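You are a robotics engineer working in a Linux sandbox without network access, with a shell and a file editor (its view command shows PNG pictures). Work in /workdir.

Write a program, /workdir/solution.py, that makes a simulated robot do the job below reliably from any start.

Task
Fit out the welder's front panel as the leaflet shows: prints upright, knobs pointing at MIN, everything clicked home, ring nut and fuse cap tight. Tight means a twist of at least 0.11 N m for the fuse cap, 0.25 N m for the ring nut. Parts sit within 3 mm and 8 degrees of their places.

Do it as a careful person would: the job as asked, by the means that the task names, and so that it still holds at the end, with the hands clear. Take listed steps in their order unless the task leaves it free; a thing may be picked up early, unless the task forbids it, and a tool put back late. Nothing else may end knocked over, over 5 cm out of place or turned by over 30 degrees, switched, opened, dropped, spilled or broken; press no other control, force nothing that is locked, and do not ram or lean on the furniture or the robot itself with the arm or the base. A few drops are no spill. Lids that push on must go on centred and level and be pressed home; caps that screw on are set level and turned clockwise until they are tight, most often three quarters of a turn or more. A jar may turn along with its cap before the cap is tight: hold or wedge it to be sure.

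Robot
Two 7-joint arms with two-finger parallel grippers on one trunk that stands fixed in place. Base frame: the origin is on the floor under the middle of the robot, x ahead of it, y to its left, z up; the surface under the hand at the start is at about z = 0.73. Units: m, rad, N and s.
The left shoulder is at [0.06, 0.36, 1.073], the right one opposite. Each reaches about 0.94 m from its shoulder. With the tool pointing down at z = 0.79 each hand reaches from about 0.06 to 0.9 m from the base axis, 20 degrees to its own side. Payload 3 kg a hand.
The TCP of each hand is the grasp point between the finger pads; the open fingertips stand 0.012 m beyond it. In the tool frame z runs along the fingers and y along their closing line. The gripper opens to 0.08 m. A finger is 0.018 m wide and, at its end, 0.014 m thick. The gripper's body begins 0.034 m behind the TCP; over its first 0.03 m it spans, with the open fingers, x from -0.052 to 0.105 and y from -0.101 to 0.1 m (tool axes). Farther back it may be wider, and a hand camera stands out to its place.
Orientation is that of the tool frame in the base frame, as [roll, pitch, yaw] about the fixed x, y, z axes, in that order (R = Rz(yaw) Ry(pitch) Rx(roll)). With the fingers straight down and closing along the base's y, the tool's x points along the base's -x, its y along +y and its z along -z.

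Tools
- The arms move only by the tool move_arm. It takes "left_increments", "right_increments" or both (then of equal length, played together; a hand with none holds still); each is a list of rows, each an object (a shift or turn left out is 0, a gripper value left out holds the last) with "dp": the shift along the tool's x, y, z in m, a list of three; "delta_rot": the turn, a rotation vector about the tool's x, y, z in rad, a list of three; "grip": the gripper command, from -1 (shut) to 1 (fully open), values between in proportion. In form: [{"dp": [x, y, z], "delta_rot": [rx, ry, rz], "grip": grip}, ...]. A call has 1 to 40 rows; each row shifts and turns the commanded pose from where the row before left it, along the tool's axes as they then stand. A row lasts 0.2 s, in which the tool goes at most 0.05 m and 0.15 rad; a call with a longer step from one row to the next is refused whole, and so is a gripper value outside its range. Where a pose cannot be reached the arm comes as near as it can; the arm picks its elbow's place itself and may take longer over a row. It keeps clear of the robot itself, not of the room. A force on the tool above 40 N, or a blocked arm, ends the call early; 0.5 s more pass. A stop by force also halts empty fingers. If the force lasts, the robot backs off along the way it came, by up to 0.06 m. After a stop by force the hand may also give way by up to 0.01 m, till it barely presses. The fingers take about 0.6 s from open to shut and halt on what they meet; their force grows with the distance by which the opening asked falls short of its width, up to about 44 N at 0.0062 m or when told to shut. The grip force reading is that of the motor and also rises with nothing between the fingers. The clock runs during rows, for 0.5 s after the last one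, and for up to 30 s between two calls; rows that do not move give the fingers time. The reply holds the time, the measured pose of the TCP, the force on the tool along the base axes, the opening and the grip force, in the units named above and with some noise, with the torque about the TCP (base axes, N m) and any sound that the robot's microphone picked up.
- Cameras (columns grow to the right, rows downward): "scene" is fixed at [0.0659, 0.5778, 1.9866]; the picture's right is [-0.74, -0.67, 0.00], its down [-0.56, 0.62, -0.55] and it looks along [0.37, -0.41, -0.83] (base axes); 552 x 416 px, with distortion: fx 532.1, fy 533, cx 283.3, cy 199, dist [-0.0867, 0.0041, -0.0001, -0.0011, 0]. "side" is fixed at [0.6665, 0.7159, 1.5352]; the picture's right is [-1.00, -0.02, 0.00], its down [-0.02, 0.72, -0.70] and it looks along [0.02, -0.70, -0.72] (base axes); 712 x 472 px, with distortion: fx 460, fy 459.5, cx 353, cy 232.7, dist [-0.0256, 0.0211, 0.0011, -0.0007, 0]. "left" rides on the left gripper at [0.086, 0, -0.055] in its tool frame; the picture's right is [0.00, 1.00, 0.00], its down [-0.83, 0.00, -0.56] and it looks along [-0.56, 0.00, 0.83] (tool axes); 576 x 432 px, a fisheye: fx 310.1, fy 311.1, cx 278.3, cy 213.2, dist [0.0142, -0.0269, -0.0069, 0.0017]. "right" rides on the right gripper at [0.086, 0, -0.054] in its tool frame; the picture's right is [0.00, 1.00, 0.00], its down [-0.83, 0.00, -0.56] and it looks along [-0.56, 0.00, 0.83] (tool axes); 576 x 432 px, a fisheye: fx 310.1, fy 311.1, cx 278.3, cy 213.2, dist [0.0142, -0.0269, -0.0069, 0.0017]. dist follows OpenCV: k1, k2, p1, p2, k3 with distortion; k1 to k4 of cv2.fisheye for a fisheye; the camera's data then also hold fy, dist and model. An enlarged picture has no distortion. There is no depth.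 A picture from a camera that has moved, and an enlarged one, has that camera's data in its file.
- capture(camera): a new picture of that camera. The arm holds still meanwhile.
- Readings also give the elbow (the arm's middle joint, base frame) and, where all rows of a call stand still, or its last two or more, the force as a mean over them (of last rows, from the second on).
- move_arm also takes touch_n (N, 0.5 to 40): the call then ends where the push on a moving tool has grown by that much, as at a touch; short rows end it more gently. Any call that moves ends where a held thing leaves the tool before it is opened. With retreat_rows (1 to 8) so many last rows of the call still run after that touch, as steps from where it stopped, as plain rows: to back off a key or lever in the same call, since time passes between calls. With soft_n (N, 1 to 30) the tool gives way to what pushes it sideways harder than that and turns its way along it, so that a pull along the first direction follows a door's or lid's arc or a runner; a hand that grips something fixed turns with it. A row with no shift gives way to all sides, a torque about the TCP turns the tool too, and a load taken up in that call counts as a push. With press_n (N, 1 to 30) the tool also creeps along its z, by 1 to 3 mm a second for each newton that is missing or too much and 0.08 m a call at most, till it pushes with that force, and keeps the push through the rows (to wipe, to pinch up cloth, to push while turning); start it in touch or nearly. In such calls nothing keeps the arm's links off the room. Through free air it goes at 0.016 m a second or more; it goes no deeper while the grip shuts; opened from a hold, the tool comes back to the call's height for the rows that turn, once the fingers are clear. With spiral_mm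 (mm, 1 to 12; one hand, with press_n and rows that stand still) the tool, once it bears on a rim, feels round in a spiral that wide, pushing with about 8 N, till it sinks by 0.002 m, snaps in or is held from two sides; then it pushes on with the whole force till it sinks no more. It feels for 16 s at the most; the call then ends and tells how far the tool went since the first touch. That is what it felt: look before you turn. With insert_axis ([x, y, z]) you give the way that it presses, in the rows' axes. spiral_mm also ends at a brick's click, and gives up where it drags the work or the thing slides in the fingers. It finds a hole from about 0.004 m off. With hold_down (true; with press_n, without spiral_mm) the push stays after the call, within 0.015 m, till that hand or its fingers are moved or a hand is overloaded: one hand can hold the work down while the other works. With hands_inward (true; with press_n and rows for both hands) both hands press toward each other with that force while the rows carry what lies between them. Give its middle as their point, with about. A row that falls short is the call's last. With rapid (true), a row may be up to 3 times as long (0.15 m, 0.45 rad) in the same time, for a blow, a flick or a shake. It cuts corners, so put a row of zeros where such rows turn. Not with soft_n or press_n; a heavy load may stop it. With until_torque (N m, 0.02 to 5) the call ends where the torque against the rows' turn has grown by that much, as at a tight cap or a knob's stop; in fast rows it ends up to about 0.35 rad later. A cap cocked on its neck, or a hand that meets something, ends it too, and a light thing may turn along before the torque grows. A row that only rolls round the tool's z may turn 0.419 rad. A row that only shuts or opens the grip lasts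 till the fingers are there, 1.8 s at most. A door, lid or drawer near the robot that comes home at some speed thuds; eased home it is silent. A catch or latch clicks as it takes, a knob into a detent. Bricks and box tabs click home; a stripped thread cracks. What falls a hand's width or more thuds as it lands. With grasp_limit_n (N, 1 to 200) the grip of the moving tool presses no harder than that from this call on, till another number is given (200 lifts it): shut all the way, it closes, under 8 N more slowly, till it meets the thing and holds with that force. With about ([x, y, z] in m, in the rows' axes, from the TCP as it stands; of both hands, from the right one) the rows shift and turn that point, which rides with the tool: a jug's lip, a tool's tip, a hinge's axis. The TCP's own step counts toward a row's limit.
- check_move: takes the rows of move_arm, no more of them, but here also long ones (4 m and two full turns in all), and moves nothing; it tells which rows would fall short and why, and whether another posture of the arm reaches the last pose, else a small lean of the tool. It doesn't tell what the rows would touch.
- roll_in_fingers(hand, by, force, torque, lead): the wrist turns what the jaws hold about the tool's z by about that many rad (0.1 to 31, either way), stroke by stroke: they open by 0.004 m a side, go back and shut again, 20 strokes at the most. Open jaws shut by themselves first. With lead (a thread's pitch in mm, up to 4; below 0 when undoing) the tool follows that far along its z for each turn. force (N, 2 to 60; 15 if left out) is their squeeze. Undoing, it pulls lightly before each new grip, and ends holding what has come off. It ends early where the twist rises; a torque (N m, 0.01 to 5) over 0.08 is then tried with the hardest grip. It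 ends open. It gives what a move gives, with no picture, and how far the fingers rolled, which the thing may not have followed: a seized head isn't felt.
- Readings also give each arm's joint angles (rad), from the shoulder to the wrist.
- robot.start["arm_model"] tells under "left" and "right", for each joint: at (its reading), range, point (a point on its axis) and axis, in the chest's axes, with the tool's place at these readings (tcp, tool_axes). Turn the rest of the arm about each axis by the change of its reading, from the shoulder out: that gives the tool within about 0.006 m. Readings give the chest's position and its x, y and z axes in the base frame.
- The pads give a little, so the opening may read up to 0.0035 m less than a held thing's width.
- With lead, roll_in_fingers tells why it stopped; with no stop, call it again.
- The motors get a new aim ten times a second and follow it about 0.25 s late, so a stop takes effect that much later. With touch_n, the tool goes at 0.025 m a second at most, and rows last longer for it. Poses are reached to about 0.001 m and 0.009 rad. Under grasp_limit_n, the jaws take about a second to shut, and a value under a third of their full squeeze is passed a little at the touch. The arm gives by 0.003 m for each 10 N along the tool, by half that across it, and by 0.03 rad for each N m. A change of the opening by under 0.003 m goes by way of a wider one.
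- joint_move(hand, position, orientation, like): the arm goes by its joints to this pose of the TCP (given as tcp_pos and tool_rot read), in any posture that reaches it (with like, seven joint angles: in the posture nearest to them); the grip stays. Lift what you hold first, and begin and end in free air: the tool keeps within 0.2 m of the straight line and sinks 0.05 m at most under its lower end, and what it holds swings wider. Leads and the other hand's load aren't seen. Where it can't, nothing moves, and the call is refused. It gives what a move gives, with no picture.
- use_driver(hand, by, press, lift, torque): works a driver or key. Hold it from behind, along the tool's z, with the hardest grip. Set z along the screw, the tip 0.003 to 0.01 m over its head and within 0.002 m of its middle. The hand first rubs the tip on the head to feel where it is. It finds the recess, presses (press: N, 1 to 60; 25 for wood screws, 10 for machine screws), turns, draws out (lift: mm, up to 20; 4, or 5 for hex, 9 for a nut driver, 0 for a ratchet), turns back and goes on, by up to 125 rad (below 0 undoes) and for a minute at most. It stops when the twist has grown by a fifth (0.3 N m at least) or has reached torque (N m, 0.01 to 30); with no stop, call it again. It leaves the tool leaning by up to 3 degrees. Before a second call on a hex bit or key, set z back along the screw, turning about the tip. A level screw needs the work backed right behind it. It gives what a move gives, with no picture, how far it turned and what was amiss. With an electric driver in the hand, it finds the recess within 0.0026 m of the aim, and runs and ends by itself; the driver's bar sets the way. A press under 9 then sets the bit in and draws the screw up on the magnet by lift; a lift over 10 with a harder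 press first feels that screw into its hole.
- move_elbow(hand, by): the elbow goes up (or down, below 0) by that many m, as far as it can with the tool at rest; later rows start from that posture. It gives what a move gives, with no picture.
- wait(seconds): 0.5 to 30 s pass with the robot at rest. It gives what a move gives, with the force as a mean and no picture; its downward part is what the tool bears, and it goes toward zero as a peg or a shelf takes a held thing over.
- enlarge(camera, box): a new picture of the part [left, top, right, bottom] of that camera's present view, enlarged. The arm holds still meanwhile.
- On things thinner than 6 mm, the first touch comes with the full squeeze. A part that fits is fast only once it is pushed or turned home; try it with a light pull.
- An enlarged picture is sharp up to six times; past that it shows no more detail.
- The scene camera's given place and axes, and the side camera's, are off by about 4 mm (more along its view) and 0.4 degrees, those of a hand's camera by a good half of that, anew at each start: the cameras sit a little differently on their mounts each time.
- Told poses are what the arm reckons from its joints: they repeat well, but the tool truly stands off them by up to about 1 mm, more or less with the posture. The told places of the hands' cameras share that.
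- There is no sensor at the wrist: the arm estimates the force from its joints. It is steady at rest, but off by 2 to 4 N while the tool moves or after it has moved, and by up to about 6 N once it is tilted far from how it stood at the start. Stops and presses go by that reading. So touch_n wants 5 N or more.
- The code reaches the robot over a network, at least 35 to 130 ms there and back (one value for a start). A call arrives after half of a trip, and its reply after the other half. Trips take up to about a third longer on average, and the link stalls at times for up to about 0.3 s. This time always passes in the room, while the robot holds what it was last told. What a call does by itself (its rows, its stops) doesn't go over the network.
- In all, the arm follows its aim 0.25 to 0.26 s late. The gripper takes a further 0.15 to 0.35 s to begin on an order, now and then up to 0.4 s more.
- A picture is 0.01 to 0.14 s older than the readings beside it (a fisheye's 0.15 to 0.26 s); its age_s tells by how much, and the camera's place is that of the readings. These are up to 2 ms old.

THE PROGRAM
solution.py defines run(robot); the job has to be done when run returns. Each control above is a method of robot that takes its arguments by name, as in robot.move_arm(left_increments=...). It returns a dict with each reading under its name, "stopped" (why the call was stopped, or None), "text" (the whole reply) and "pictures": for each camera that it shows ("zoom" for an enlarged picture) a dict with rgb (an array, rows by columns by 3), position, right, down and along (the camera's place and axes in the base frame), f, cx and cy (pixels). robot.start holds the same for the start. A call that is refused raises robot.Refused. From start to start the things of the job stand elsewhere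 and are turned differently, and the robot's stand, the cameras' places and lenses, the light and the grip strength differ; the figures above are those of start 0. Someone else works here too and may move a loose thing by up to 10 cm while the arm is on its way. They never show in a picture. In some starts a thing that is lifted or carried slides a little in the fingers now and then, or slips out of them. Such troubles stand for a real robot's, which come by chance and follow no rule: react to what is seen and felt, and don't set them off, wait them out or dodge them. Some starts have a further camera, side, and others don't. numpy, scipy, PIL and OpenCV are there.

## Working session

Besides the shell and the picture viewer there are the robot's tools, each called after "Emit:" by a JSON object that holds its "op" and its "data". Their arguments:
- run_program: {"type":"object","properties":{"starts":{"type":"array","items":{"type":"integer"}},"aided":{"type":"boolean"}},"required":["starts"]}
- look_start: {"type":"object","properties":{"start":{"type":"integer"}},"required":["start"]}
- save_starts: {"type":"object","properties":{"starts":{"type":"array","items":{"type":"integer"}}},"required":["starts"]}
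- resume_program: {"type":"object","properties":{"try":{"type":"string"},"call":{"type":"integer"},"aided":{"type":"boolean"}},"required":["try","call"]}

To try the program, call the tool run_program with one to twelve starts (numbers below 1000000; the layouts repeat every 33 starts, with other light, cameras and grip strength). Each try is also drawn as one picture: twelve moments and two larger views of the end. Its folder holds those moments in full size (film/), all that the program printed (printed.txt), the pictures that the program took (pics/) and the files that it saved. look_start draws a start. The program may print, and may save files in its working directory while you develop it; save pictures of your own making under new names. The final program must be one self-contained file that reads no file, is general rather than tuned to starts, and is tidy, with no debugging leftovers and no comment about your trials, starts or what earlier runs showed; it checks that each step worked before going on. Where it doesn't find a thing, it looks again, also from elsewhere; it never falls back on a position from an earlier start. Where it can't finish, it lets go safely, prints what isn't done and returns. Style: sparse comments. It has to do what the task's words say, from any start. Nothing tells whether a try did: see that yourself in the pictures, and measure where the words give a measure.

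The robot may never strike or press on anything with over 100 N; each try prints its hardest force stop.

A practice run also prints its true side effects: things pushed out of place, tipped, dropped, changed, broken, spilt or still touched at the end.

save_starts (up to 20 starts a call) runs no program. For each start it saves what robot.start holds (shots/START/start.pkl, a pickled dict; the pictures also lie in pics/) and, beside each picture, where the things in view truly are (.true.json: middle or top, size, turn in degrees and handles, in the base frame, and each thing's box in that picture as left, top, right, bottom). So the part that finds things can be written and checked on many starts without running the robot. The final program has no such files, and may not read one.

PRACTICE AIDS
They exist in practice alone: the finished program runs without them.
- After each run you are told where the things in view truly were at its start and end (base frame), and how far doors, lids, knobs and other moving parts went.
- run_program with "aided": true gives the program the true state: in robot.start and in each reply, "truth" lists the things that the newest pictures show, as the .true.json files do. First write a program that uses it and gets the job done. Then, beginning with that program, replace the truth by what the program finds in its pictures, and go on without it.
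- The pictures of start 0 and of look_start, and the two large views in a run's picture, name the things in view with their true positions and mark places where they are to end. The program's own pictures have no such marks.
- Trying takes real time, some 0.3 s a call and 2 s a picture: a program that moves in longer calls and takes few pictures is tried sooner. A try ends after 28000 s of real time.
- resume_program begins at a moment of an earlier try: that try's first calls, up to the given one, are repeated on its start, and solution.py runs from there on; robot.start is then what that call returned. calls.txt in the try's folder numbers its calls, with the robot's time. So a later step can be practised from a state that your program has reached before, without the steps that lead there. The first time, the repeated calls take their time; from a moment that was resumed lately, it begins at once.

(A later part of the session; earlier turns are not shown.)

```bash
cd /workdir && wc -l src/*.py && cat src/f_plan.py
```

```text
   202 src/a_core.py
   142 src/b_view.py
   250 src/c_bench.py
   376 src/d_parts.py
   314 src/e_find.py
   351 src/f_plan.py
   535 src/g_job.py
  2170 total


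# ---------------------------------------------------------------- room and reach

def box_surface(x, y, z, step):
    axes = [np.linspace(low, high, math.ceil((high - low) / step) + 1) for low, high in (x, y, z)]
    points = np.stack(np.meshgrid(*axes, indexing="ij"), -1)
    outer = np.ones(points.shape[:3], bool)
    outer[1:-1, 1:-1, 1:-1] = False
    return points[outer] * MM


# Boxes in the tool frame (mm); a finger's y counts from its pad.
FINGER_BOXES = [((-9, 9), (0, 14), (3, 12)), ((-9.5, 9.5), (0, 17), (-7, -2)), ((-10, 10), (3, 23), (-17, -12)),
                ((-11, 11), (3, 28), (-30, -22))]
BODY_BOXES = [((-31, 31), (-101, 101), (-100, -34)), ((-52, 115), (-18, 18), (-85, -45)),
              ((-50, 50), (-50, 50), (-260, -100))]
FINGER = np.vstack([box_surface(*box, 5) for box in FINGER_BOXES])
BODY = np.vstack([box_surface(*box, step) for box, step in zip(BODY_BOXES, (17, 17, 34))])
HAND_CORNERS = np.vstack([corners(*box) for box in FINGER_BOXES + BODY_BOXES]) * MM
JOINT_BALL = np.vstack([disc(0.14, 0, 12), disc(0.11, -0.045, 10), disc(0.05, -0.068, 5)])
PAD = corners((-9, 9), (0,), (-7, 12)) * MM
# From tight to roomy: the fingers' gap beside the part, the margins round fingers and body, and the cost.
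FITS = [(2 * MM, 0, 0, 10), (2 * MM, 0, 5 * MM, 4), (3.5 * MM, 2 * MM, 8 * MM, 1), (6 * MM, 6 * MM, 14 * MM, 0)]
UPPER_ARM, FOREARM = 0.327, 0.393
THREAD_SLACK = 6 * DEG


class Posture:
    """The arm at some tool poses, with its elbow at the highest."""

    def __init__(self, name, poses):
        along, up = poses[:, :3, 2], np.array([0, 0, 1])
        flange = poses[:, :3, 3] - 0.207 * along - SHOULDER[name]
        forearm, rolls = flange, []
        for _ in range(4):
            radial = unit(forearm - along * (forearm * along).sum(-1, keepdims=True))
            rolls.append(np.arctan2(-(radial * poses[:, :3, 1]).sum(-1), -(radial * poses[:, :3, 0]).sum(-1)))
            wrist = flange - 0.088 * radial
            span, level = np.linalg.norm(wrist, axis=-1, keepdims=True), unit(wrist * (1, 1, 0))
            rise = np.arcsin(wrist[:, 2:] / span)
            slope = rise - corner_angle(FOREARM, span, UPPER_ARM) - 12 * DEG
            forearm = level * np.cos(slope) + up * np.sin(slope)
        rise += corner_angle(UPPER_ARM, span, FOREARM)
        self.wrist = SHOULDER[name] + wrist
        self.elbow = SHOULDER[name] + UPPER_ARM * (level * np.cos(rise) + up * np.sin(rise))
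        self.spare = UPPER_ARM + FOREARM - 0.006 - span[:, 0]
        self.unfolded = np.linalg.norm(wrist[:, :2], axis=-1) - 0.215
        self.bend = (along * (level * np.sin(slope) - up * np.cos(slope))).sum(-1)
        self.sideways = (along * np.cross(up, level)).sum(-1)
        self.yaw = wrap(rolls[0] + SIDE[name] * 45 * DEG)
        self.roll = self.yaw + wrap(rolls[-1] - rolls[0])


def corner_angle(a, b, opposite):
    return np.arccos(np.clip((a * a + b * b - opposite * opposite) / (2 * a * b), -1, 1))


def strain(name, poses):
    """How awkward each tool pose is for the arm.

    It is infinite out of reach, too near the shoulder, past the last joint's stop and where the wrist would flip."""
    arm = Posture(name, poses)
    margins = np.array([arm.spare / 0.02, arm.unfolded / 0.1, (arm.bend - 0.1) / 0.35])
    cost = (1, 3, 3) @ np.clip(1 - margins, 0, 1) ** 2 + (arm.roll / (140 * DEG)) ** 6 + arm.sideways ** 2
    possible = (margins > 0).all(0) & (np.abs(arm.roll) < 155 * DEG) & (np.abs(arm.yaw) < 165 * DEG)
    return np.where(possible, cost, np.inf)


class Room:
    """Where a hand fits, among the bench's things and the given parts."""

    def __init__(self, bench, parts):
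        self.bench, self.heights, self.widened = bench, np.maximum(bench.floor, heights_of(parts)), {}

    def over(self, points, margin):
        """The least height of each set of points over what is under them or within the margin."""
        if margin not in self.widened:
            self.widened[margin] = cv2.dilate(self.heights, disc_kernel(2 * margin))
        return (points[..., 2] - self.bench.height(points, self.widened[margin])).min(-1)

    def clearance(self, name, poses, openings, margin, berth):
        axes, places = poses[:, :3, :3].transpose(0, 2, 1), poses[:, None, :3, 3]
        aside = axes[:, None, 1] * np.reshape(openings, (-1, 1, 1)) / 2
        fingers = np.concatenate([FINGER @ axes + aside, FINGER * (1, -1, 1) @ axes - aside], 1) + places
        arm = Posture(name, poses)
        links = np.hstack([arm.wrist[:, None] + JOINT_BALL, arm.elbow[:, None] + 1.3 * JOINT_BALL])
        return np.min([self.over(fingers, margin), self.over(BODY @ axes + places, berth) - berth / 2,
                       self.over(links, berth + 0.01) - berth / 2], 0)

    def fit(self, name, poses, widths, lift):
        """For each tool pose its cost (infinite where it will not do) and the opening there is room for."""
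        effort, widths = strain(name, poses), np.broadcast_to(widths, len(poses))
        costs, openings = np.full(len(poses), np.inf), np.zeros(len(poses))
        left = np.flatnonzero(np.isfinite(effort))
        for gap, margin, berth, cost in FITS:
            if len(left):
                left = left[self.clearance(name, poses[left], widths[left] + 2 * gap, margin, berth) > lift]
                costs[left], openings[left] = effort[left] + cost, widths[left] + 2 * gap
        return costs, openings

    def free_spots(self, count):
        """Clear places on the mat that both hands reach easily."""
        points = BENCH.points(TABLE_Z)
        bare = np.uint8((self.heights < TABLE_Z + 2 * MM) & self.bench.inside)
        worth = np.minimum(cv2.distanceTransform(bare, cv2.DIST_L2, 5) * BENCH.cell, 0.09)
        worth -= 0.15 * np.linalg.norm(points[..., :2] - (0.45, 0), axis=-1) + (points[..., 0] < 0.37)
        spots = []
        for _ in range(count):
            spots.append(points[np.unravel_index(worth.argmax(), worth.shape)][:2])
            worth[np.linalg.norm(points[..., :2] - spots[-1], axis=-1) < 0.07] = -2
        return spots


# ---------------------------------------------------------------- holds

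class Plan:
    """One arm takes a part with a hold (the tool's pose in the part's frame) and sets it down at goal."""

    def __init__(self, cost, hand, hold, width, opening, goal=None, release=None, final=False):
        self.cost, self.hand, self.hold, self.width, self.opening = cost, hand, hold, width, opening
        self.grip, self.goal, self.release, self.final = hold, goal, release, final


def azimuths(shape):
    return np.arange(0, 360, 90 if shape.square else 10) * DEG


def width_profile(shape, azimuth):
    """Heights along the shape, and its width at each between fingers that come from that side."""
    levels = np.arange(0.25 * MM, shape.hull[:, 2].max(), 0.5 * MM)
    widths = np.zeros(len(levels))
    for body in shape.bodies:
        inside = (levels > body[:, 2].min()) & (levels < body[:, 2].max())
        widths[inside] = np.maximum(widths[inside], np.ptp(body @ yawed(azimuth)[:, 1]))
    return levels, widths


def mounting_plans(part, room, panels):
    """Ways to take an upright part straight to its place."""
    holds, widths, pitches = [], [], []
    for azimuth in azimuths(part.shape):
        width = np.interp(part.tip + 2 * MM, *width_profile(part.shape, azimuth))
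        for pitch in [0] if part.thread else range(-50, 51, 10):
            rotation = yawed(azimuth) @ turn([0, pitch * DEG, 0]) @ DOWN
            holds.append(frame((0, 0, part.tip - (PAD @ rotation[2]).min()), rotation))
            widths.append(width)
            pitches.append(pitch)
    holds, widths, pitches = np.array(holds), np.array(widths), np.array(pitches)
    plans = []
    for hand in HANDS:
        places = part.target(panels[hand]) @ holds
        if part.thread:
            places = places @ frame(rotation=yawed(THREAD_SLACK))
        taking, openings = room.fit(hand, part.pose @ holds, widths, 0.2 * MM)
        setting, releases = room.fit(hand, places, widths, 0.2 * MM)
        for i in np.flatnonzero(np.isfinite(taking)):
            j = i if part.shape.turned else np.where(pitches == pitches[i], setting, np.inf).argmin()
            if np.isfinite(setting[j]) and pitches[j] == pitches[i]:
                cost = taking[i] + setting[j] + (pitches[i] / 18) ** 2 + widths[i] / 0.1
                # A pad on a knob's raised pointer would turn the knob.
                cost += 3 * ("knob" in part.name and abs(holds[i][:3, 1] @ TO_MIN[:, 0]) > 0.7)
                plans.append(Plan(cost, hand, holds[i], widths[i], openings[i], places[j] @ inverse(holds[i]),
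                                  releases[j], True))
    return plans


def fuse_plans(part, room, panels):
    """Ways to take a fuse that lies on its side aslant by one end, and to start it into its holder."""
    axis, plans = part.pose[:3, 2], []
    aside = unit(np.cross(axis, (0, 0, 1)))
    for hand, end, flip, pitch in itertools.product(HANDS, (1, -1), (0, math.pi), np.array([40, 45, 50]) * DEG):
        upward = np.column_stack([np.cross(aside, axis), end * aside, end * axis])
        lying = frame(part.middle - upward @ FUSE.middle, upward)
        rotation = turn([0, pitch, 0]) @ DOWN @ yawed(flip)
        pad = PAD @ rotation.T
        hold = frame((-2.4 * MM, 0, 27 * MM) - pad[pad[:, 0].argmin()] * (1, 0, 1), rotation)
        short = max(22 * MM - apply(hold, PAD)[:, 2].min(), 0)
        goals = np.array([raised(part.target(panels[hand]), short) @ frame(rotation=yawed(a)) for a in azimuths(FUSE)])
        taking, openings = room.fit(hand, np.array([lying @ hold]), 6 * MM, -2 * MM)
        setting, releases = room.fit(hand, goals @ hold, 6 * MM, -2 * MM)
        best = setting.argmin()
        if np.isfinite(taking[0] + setting[best]):
            plans.append(Plan(taking[0] + setting[best], hand, hold, 6 * MM, openings[0], goals[best], releases[best], True))
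            plans[-1].grip = inverse(part.pose) @ lying @ hold
    return plans


def side_grips(shape, azimuth):
    """Holds from that side across the shape's axis, in a frame turned that way: pose, width and cost."""
    levels, widths = width_profile(shape, azimuth)
    lengths = width_profile(shape, azimuth + 90 * DEG)[1] if shape.square else np.full(len(levels), MM)
    columns, rows = np.nonzero(np.abs(np.arange(-24, 25, 2) * MM)[:, None] < lengths / 2)
    touchable = np.column_stack([(columns - 12) * 2 * MM, 0 * rows, levels[rows]])
    reach = math.ceil(lengths.max() / (8 * MM)) + 1
    places = corners(np.arange(-reach, reach + 1) * 4 * MM, (0,), np.arange(-0.008, levels[-1] + 0.01, 0.002))
    hull, heights = shape.hull @ yawed(azimuth), levels - places[:, 2:]
    for pitch in np.arange(-180, 180, 5 if shape.square else 10) * DEG:
        rotation = turn([0, pitch, 0]) @ DOWN
        extent = corners((-9, 9), (0,), (-20, 12)) @ rotation[2] * MM
        width = (widths * ((heights > extent.min() - 1.5 * MM) & (heights < extent.max() + 1.5 * MM))).max(1)
        x, _, z = np.moveaxis((touchable - places[:, None]) @ rotation, -1, 0)
        held = (np.abs(x) < 7 * MM) & (np.abs(z - 2 * MM) < 8 * MM) & (widths[rows] > width[:, None] - 0.8 * MM)
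        contact = held.sum(1) / (4 if shape.square else 1)
        deep = (hull @ rotation[:, 2]).min() - places @ rotation[:, 2] < -30 * MM
        for i in np.flatnonzero((contact >= 5) & ~deep):
            off_pad = np.hypot(x[i, held[i]].mean(), z[i, held[i]].mean() - 3 * MM) / (7 * MM)
            off_axis = touchable[held[i], 0].mean() / (10 * MM)
            yield frame(places[i], rotation), width[i], 12 / contact[i] + off_pad ** 2 + off_axis ** 2


def ways_down(shape, azimuth, standing):
    """Tilts (about the y of a frame turned by azimuth) from which the shape settles upright, or else on
    its side; each with its cost."""
    hull = shape.hull @ yawed(azimuth)
    if standing:
        tipping = math.atan2(hull[hull[:, 2] < 0.1 * MM, 0].max(), 1.25 * shape.middle[2])
        return [(tilt, 3 * (tilt / tipping) ** 2 + abs(tilt)) for tilt in np.arange(-35, 36, 5) * DEG
                if abs(tilt) < 0.6 * tipping]
    tilts = np.arange(70, 111) * DEG
    rest = tilts[((shape.middle - hull) @ [np.sin(tilts), 0 * tilts, np.cos(tilts)]).max(0).argmin()]
    return [(side * (rest + off), 12 + 8 * abs(off)) for side in (-1, 1) for off in np.arange(-10, 16, 5) * DEG]


def best_tilt(shape, azimuth, hold, ways):
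    """The cheapest of the ways down that keeps the hand off the table, and its cost."""
    tilts, costs = np.array(ways).T
    ups = np.array([np.sin(tilts), 0 * tilts, np.cos(tilts)])
    spare = (apply(hold, HAND_CORNERS) @ ups).min(0) - (shape.hull @ yawed(azimuth) @ ups).min(0)
    lean = np.arccos(np.clip(-hold[:3, 2] @ ups, -1, 1))
    costs = np.where(spare > 2 * MM, costs + (lean / (45 * DEG)) ** 2 + np.clip(1 - spare / (6 * MM), 0, 1), np.inf)
    return tilts[costs.argmin()], costs.min()


@functools.cache
def carrying_holds(shape, standing):
    """Holds in which the shape can be set down: poses, widths, costs and its rotations when down."""
    holds = []
    for azimuth in azimuths(shape):
        if shape.square or not azimuth:
            ways = ways_down(shape, azimuth, standing)
            grips = [(*grip, *best_tilt(shape, azimuth, grip[0], ways)) for grip in side_grips(shape, azimuth)]
        turned = frame(rotation=yawed(azimuth))
        holds += [(turned @ pose, width, cost + extra, turn([0, -tilt, 0]) @ yawed(-azimuth))
                  for pose, width, cost, tilt, extra in grips if extra < np.inf]
    return [np.array(column) for column in zip(*holds)]


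def regrip_costs(shape, goals, room):
    """How hard it will be to take a part that lies at each of the goals again, from its top."""
    costs = []
    for hand, flip in itertools.product(HANDS, (0, math.pi)):
        aslant = turn([0, -42 * DEG, 0]) @ DOWN @ yawed(flip)
        poses = [frame(apply(goal, shape.middle) + (0, 0, 0.01), yawed(math.atan2(-goal[1, 2], -goal[0, 2])) @ aslant)
                 for goal in goals]
        costs.append(room.fit(hand, np.array(poses), shape.radius, -5 * MM)[0])
    return np.minimum(np.min(costs, 0), 15)


def set_down(plan, shape, rotation, room, spots):
    """Completes the plan with a place on the mat; returns whether there is one."""
    goals = np.array([resting(shape, yawed(yaw * DEG) @ rotation, spot, TABLE_Z)
                      for spot in spots for yaw in range(0, 360, 15)])
    costs, releases = room.fit(plan.hand, goals @ plan.hold, np.ptp(shape.hull @ plan.hold[:3, 1]), MM)
    costs += np.repeat(np.arange(len(spots)), 24) * 0.5
    if rotation[2, 2] < 0.7 and np.isfinite(costs).any():
        costs[np.isfinite(costs)] += regrip_costs(shape, goals[np.isfinite(costs)], room)
    best = costs.argmin()
    plan.goal, plan.release, plan.cost = goals[best], releases[best], plan.cost + costs[best]
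    return np.isfinite(costs[best])


def staging_plans(part, room, standing, skews=(0,), count=5):
    """Ways to bring a part to a free place on the mat, upright or else on its side.

    skews: angles by which the fingers may meet a flat-sided part, which then turns between them."""
    holds, widths, costs, rotations = carrying_holds(part.shape, standing)
    heights = part.pose[2, :3] @ holds[:, :3, :3]
    costs = costs + (np.arccos(np.clip(-heights[:, 2], -1, 1)) / (45 * DEG)) ** 2 + (heights[:, 1] / 0.2) ** 2
    usable = np.flatnonzero((heights[:, 2] < -0.49) & (np.abs(heights[:, 1]) < 0.45))
    source = np.tile(usable, len(skews))
    grips = holds[source]
    grips[:, :3, :3] = np.concatenate([yawed(skew * DEG) @ holds[usable, :3, :3] for skew in skews])
    costs = costs[source] + (np.repeat(skews, len(usable)) / 13) ** 2
    poses, spots, plans = part.pose @ grips, room.free_spots(2 if standing else 3), []
    for hand in HANDS:
        rough = costs + strain(hand, poses)
        order, found = rough.argsort()[:np.isfinite(rough).sum()], []
        for chunk in np.split(order, range(250, len(order), 250))[:120 * bool(len(order))]:
            if len(found) > count and min(found)[0] < rough[chunk[0]] + 1:
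                break
            across = ((part.shape.hull - grips[chunk, None, :3, 3]) * grips[chunk, None, :3, 1]).sum(-1)
            taking, openings = room.fit(hand, poses[chunk], np.minimum(2 * np.abs(across).max(1), 0.068), 1.5 * MM)
            found += [entry for entry in zip(costs[chunk] + taking, chunk, openings) if entry[0] < np.inf]
        taken = []
        for cost, i, opening in sorted(found):
            if len(taken) < count and all(np.trace(grips[i][:3, :3].T @ other) < 2.93 for other in taken):
                taken.append(grips[i][:3, :3])
                plan = Plan(cost + 2, hand, holds[source[i]], widths[source[i]], opening)
                plan.grip = grips[i]
                plans += [plan] if set_down(plan, part.shape, rotations[source[i]], room, spots) else []
    return plans


def pinching_plans(part, room, count=3):
    """Ways to lift a part out of a tight place just as it lies, and to set it down in the open."""
    hull, yaws = apply(part.pose, part.shape.hull) - part.middle, np.arange(0, 360, 10) * DEG
    spans = np.array([np.ptp(hull @ yawed(yaw)[:, 1]) for yaw in yaws])
    skews = (spans - ndimage.minimum_filter1d(spans, 5, mode="wrap")) / (2 * MM)
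    plans, base = [], 13 if tilt_of(part.pose) < 115 * DEG else 22
    for hand in HANDS:
        hinge, options = unit(np.cross(part.middle - SHOULDER[hand], (0, 0, 1))), []
        for (yaw, skew), lean, aside, depth in itertools.product(zip(yaws, skews), (0, 15, -15, 30), (0, -5, 5), (8, 5, 2)):
            rotation = turn(hinge * lean * DEG) @ yawed(yaw) @ DOWN
            across = hull @ rotation[:, 1]
            place = part.middle + rotation @ (aside * MM, (across.max() + across.min()) / 2, (depth - 12) * MM)
            cost = base + skew + (lean / 20) ** 2 + (rotation[2, 1] / 0.2) ** 2 + abs(aside) / 2 + 12 / depth
            options.append((frame(place, rotation), np.ptp(across), cost))
        poses, widths, costs = (np.array(column) for column in zip(*options))
        taking, openings = room.fit(hand, poses, widths, 0.5 * MM)
        costs += taking
        for _ in range(count):
            i = costs.argmin()
            plan = Plan(costs[i], hand, inverse(part.pose) @ poses[i], widths[i], openings[i])
            if np.isfinite(plan.cost) and set_down(plan, part.shape, part.pose[:3, :3], room, room.free_spots(3)):
                plans.append(plan)
            costs[poses[:, :3, 1] @ poses[i, :3, 1] > 0.95] = np.inf
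    return plans


def plans_for(part, room, panels, failures=()):
    """Yields ways to bring the part to its place, or nearer to that, the best first.

    failures: the hands and tool poses with which taking it has not worked."""
    tilt, movable, plans = tilt_of(part.pose), part.shape is not FUSE, []
    kinds = [(0, tilt < 0.01, lambda: mounting_plans(part, room, panels)),
             (0, tilt > 0.01 and not movable, lambda: fuse_plans(part, room, panels)),
             (3.5, movable, lambda: staging_plans(part, room, True)),
             (9, part.shape.square, lambda: staging_plans(part, room, True, (-30, -20, -10, 10, 20, 30))),
             (14, movable and tilt > 40 * DEG, lambda: staging_plans(part, room, False)),
             (14, movable or tilt > 0.01, lambda: pinching_plans(part, room))]
    for least, possible, more in kinds:
        while plans and plans[0].cost < least:
            yield plans.pop(0)
        for plan in more() if possible else []:
            grip = part.pose @ plan.grip
            plan.cost += 6 * sum(hand == plan.hand and np.abs((grip - pose) * (1, 1, 1, 20)).max() < 0.3
                                 for hand, pose in failures)
            plans.append(plan)
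        plans.sort(key=lambda plan: plan.cost)
    yield from plans
```

```bash
cd /workdir && cat src/a_core.py; cat dev/build.sh; cat /tmp/t8.py; cat /tmp/t5.py
```

```text
"""Fits out the welder's front panel, following the leaflet's steps."""
import functools
import itertools
import math

import cv2
import numpy as np
from scipy import ndimage
from scipy.optimize import least_squares, linear_sum_assignment, minimize
from scipy.spatial.transform import Rotation

MM = 0.001
DEG = math.pi / 180
TABLE_Z = 0.73
HANDS = ("left", "right")
DOWN = np.diag([-1.0, 1.0, -1.0])
SHOULDER = {"left": np.array([0.06, 0.36, 1.073]), "right": np.array([0.06, -0.36, 1.073])}
SIDE = {"left": 1, "right": -1}
CAMERA_PITCH = 0.596
ELBOW_UP = [0, -0.45, 0, 2.0, 0, 1.6, 0]


class Trouble(Exception):
    """A step did not work out; the caller may look again and retry."""


# ---------------------------------------------------------------- geometry

def turn(vector):
    return cv2.Rodrigues(np.asarray(vector, float))[0]


def turn_of(matrix):
    return Rotation.from_matrix(matrix).as_rotvec()


def yawed(angle):
    return turn([0, 0, angle])


def frame(position=(0, 0, 0), rotation=np.eye(3)):
    pose = np.eye(4)
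    pose[:3, :3], pose[:3, 3] = rotation, position
    return pose


def inverse(pose):
    return frame(-pose[:3, :3].T @ pose[:3, 3], pose[:3, :3].T)


def apply(pose, points):
    return np.asarray(points) @ pose[:3, :3].T + pose[:3, 3]


def shifted(pose, shift):
    return frame(pose[:3, 3] + shift, pose[:3, :3])


def raised(pose, height):
    return shifted(pose, [0, 0, height])


def unit(vectors):
    return vectors / (np.linalg.norm(vectors, axis=-1, keepdims=True) + 1e-12)


def wrap(angle):
    return (angle + math.pi) % (2 * math.pi) - math.pi


def tilt_of(pose):
    return math.acos(np.clip(pose[2, 2], -1, 1))


def lean_and_yaw(rotation):
    """Splits a rotation into a lean (rotation vector) that follows a turn about the vertical."""
    axis = np.array([-rotation[1, 2], rotation[0, 2], 0.0])
    size = np.linalg.norm(axis)
    lean = axis / size * math.atan2(size, rotation[2, 2]) if size > 1e-9 else np.zeros(3)
    flat = turn(-lean) @ rotation
    return lean, math.atan2(flat[1, 0], flat[0, 0])


# ---------------------------------------------------------------- arms

def attitude(name, pose):
    """The tool's lean and yaw, the yaw counted so that it never passes through the wrist's stop."""
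    lean, yaw = lean_and_yaw(pose[:3, :3] @ DOWN)
    ahead = pose[:3, 3] - SHOULDER[name]
    centre = math.atan2(ahead[1], ahead[0]) - SIDE[name] * 45 * DEG
    return np.array([lean[0], lean[1], centre + wrap(yaw - centre)])


def path_through(name, poses, step, swing=0.14):
    path = [poses[0]]
    for a, b in zip(poses, poses[1:]):
        start = attitude(name, a)
        change = attitude(name, b) - start
        shift = b[:3, 3] - a[:3, 3]
        angle = np.linalg.norm(change[:2]) + abs(change[2])
        count = math.ceil(max(np.linalg.norm(shift) / step, angle / swing) - 1e-6)
        for share in np.arange(1, count + 1) / max(count, 1):
            x, y, yaw = start + share * change
            path.append(frame(a[:3, 3] + share * shift, turn([x, y, 0]) @ yawed(yaw) @ DOWN))
    return path


class Arm:
    def __init__(self, robot, name):
        self.robot, self.name = robot, name
        self.reply = robot.start
        self.lens = robot.start["pictures"][name]
        self.mount = inverse(self.pose) @ camera_frame(self.lens)
        self.correction = np.zeros(6)
        self.mat_tones, self.heard, self.loaded = [], "", False

    @property
    def pose(self):
        rotation = Rotation.from_euler("xyz", self.reply[self.name + "_tool_rot"]).as_matrix()
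        return frame(self.reply[self.name + "_tcp_pos"], rotation)

    @property
    def opening(self):
        return self.reply[self.name + "_opening"]

    @property
    def twist(self):
        """How far the elbow has drifted round from its highest place."""
        return abs(self.reply[self.name + "_joint angles"][2])

    def swing(self, pose):
        """Goes there by the joints, to end with the elbow up."""
        orientation = Rotation.from_matrix(pose[:3, :3]).as_euler("xyz").tolist()
        try:
            self.reply = self.robot.joint_move(hand=self.name, position=pose[:3, 3].tolist(),
                                               orientation=orientation, like=ELBOW_UP)
        except self.robot.Refused:
            self.reply = self.robot.move_elbow(hand=self.name, by=0.3)

    @staticmethod
    def rows(path):
        steps = [inverse(a) @ b for a, b in zip(path, path[1:])]
        return [{"dp": s[:3, 3].tolist(), "delta_rot": turn_of(s[:3, :3]).tolist()} for s in steps]

    def send(self, rows, **options):
        self.reply = self.robot.move_arm(**{self.name + "_increments": rows}, **options)
        self.heard += str(self.reply.get("heard") or "")
        return self.reply

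    def move(self, *poses, step=0.04, opening=None, pause=0, **options):
        """Goes through the poses and stands still for some rows; returns whether the last pose was reached."""
        rows = self.rows(path_through(self.name, [self.pose, *poses], step)) + [{} for _ in range(pause)] or [{}]
        if opening is not None:
            rows[len(rows) // 3]["grip"] = grip_for(opening)
        for first in range(0, len(rows), 40):
            if self.send(rows[first:first + 40], **options)["stopped"]:
                return False
        return self.near(poses[-1], 8 * MM, 0.06)

    def ease(self, pose, force=10):
        """Goes there slowly and stops at a touch; returns whether it got there."""
        self.move(pose, step=0.005, touch_n=force)
        return self.near(pose, 2 * MM, 0.03)

    def rest(self):
        self.send([{}])

    def near(self, pose, distance, angle):
        off = inverse(self.pose) @ pose
        return np.linalg.norm(off[:3, 3]) < distance and np.linalg.norm(turn_of(off[:3, :3])) < angle

    def settle(self, pose):
        for _ in range(2):
            if self.near(pose, 0.45 * MM, 0.006):
                break
            self.move(pose)
        return self.near(pose, 1.5 * MM, 0.02)

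    def open(self, width):
        self.send([{"grip": grip_for(width)}])

    def shut(self, force):
        self.send([{"grip": -1}], grasp_limit_n=force)

    def roll(self, angle, lead, **options):
        self.reply = self.robot.roll_in_fingers(hand=self.name, by=angle, force=30, lead=lead, **options)
        return self.reply

    def looking(self, position, heading, slant):
        """The tool pose that puts the camera there, slanted from the vertical toward the heading."""
        rotation = yawed(heading) @ turn([0, CAMERA_PITCH - slant, 0]) @ DOWN
        return frame(np.asarray(position) - rotation @ self.mount[:3, 3], rotation)


def grip_for(width):
    return float(min(1.0, width / 0.04 - 1))


def camera_frame(picture):
    axes = np.column_stack([picture["right"], picture["down"], picture["along"]])
    left, _, right = np.linalg.svd(axes)
    return frame(picture["position"], left @ right)
#!/bin/bash
# build.sh [final]
cd /workdir
if [ "$1" = final ]; then cat src/*.py | grep -v '#DEV' | python3 -c "
import sys; s=sys.stdin.read(); print(s.replace('    job = Job(robot)\n        job.run()','    Job(robot).run()'),end='')" > solution.py
else cat src/*.py dev/spy.py $2 > solution.py; fi
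python3 -m py_compile solution.py && wc -l solution.py
exec(open('/workdir/dev/off.py').read())
def P(p, t): return frame(p, turn([t[0], t[1], 0]) @ yawed(t[2]) @ DOWN)
S = [([0.5871,-0.2939,1.0546],[0,0,0]),([0.7,-0.102,0.813],[0,0,1.22]),([0.45,0,0.75],[0,0,0]),([0.395, -0.031, 0.849], [0.138, -0.236, 0.524]), ([0.482, -0.055, 0.848], [0.24, 0.14, 2.095]), ([0.431, 0.001, 0.866], [0.002, -0.428, 3.142]), ([0.444, -0.003, 0.79], [0.103, -0.354, 0.403]), ([0.449, -0.0, 0.80], [0.48, -0.831, 3.665]),([0.4,-0.36,0.75],[0,0,.7])]
p=np.array([P(*s) for s in S]); a=Posture('right',p)
print(np.column_stack([np.arcsin(a.bend),a.sideways,a.yaw,a.roll,a.elbow,strain('right',p)]))
exec(open('/workdir/dev/off.py').read())
import time
def replan(run,name,k=3):
    R=Run(run); L=[l for l in open(R.dir+'/log.txt') if 'inspect '+name in l]; n=int((L[-1] if '016' in run and name!='gas rocker' else L[0]).split()[0][1:])
    views=[R.view(m) for m in R.before(n,k)]; T=R.by[R.before(n,1)[0]]['truth']; part=PARTS[name]
    g=max(close_guesses([part],views,np.array(T[name]['centre'][:2])+.002,R.B,{}),key=lambda g:g.worth); part.pose=g.pose
    TRUTH.update(T); others=[]
    for nm,t in T.items():
        if nm in PARTS and nm!=name: p=PARTS[nm]; p.pose=frame(np.array(t['centre'])-p.shape.middle,yawed(t['yaw']*DEG)); others.append(p)
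    t0=time.time(); print(run,name,describe(g))
    for plan in itertools.islice(plans_for(part,Room(R.B,others),R.panels),2):
        gp=part.pose@plan.grip; print('   ',plan.hand,plan.final,f'{plan.cost:.1f} w{plan.width*1000:.0f} o{plan.opening*1000:.0f}',gp[:3,3],attitude(plan.hand,gp)/DEG,plan.goal[:3,3],f'T{tilt_of(plan.goal)/DEG:.0f} {time.time()-t0:.1f}s')
replan('016_start79','voltage knob'); replan('016_start66','ready lens'); replan('016_start84','gas rocker',2)
for r in ('016_start70','016_start76','016_start80','016_start87','016_start88'):
    R=Run(r); L=[l for l in open(R.dir+'/log.txt') if 'inspect voltage knob' in l][0]; print(L[:120])
    import unittest.mock as m
    replan(r.replace('016_start','0[1]6_start'),'voltage knob')
```

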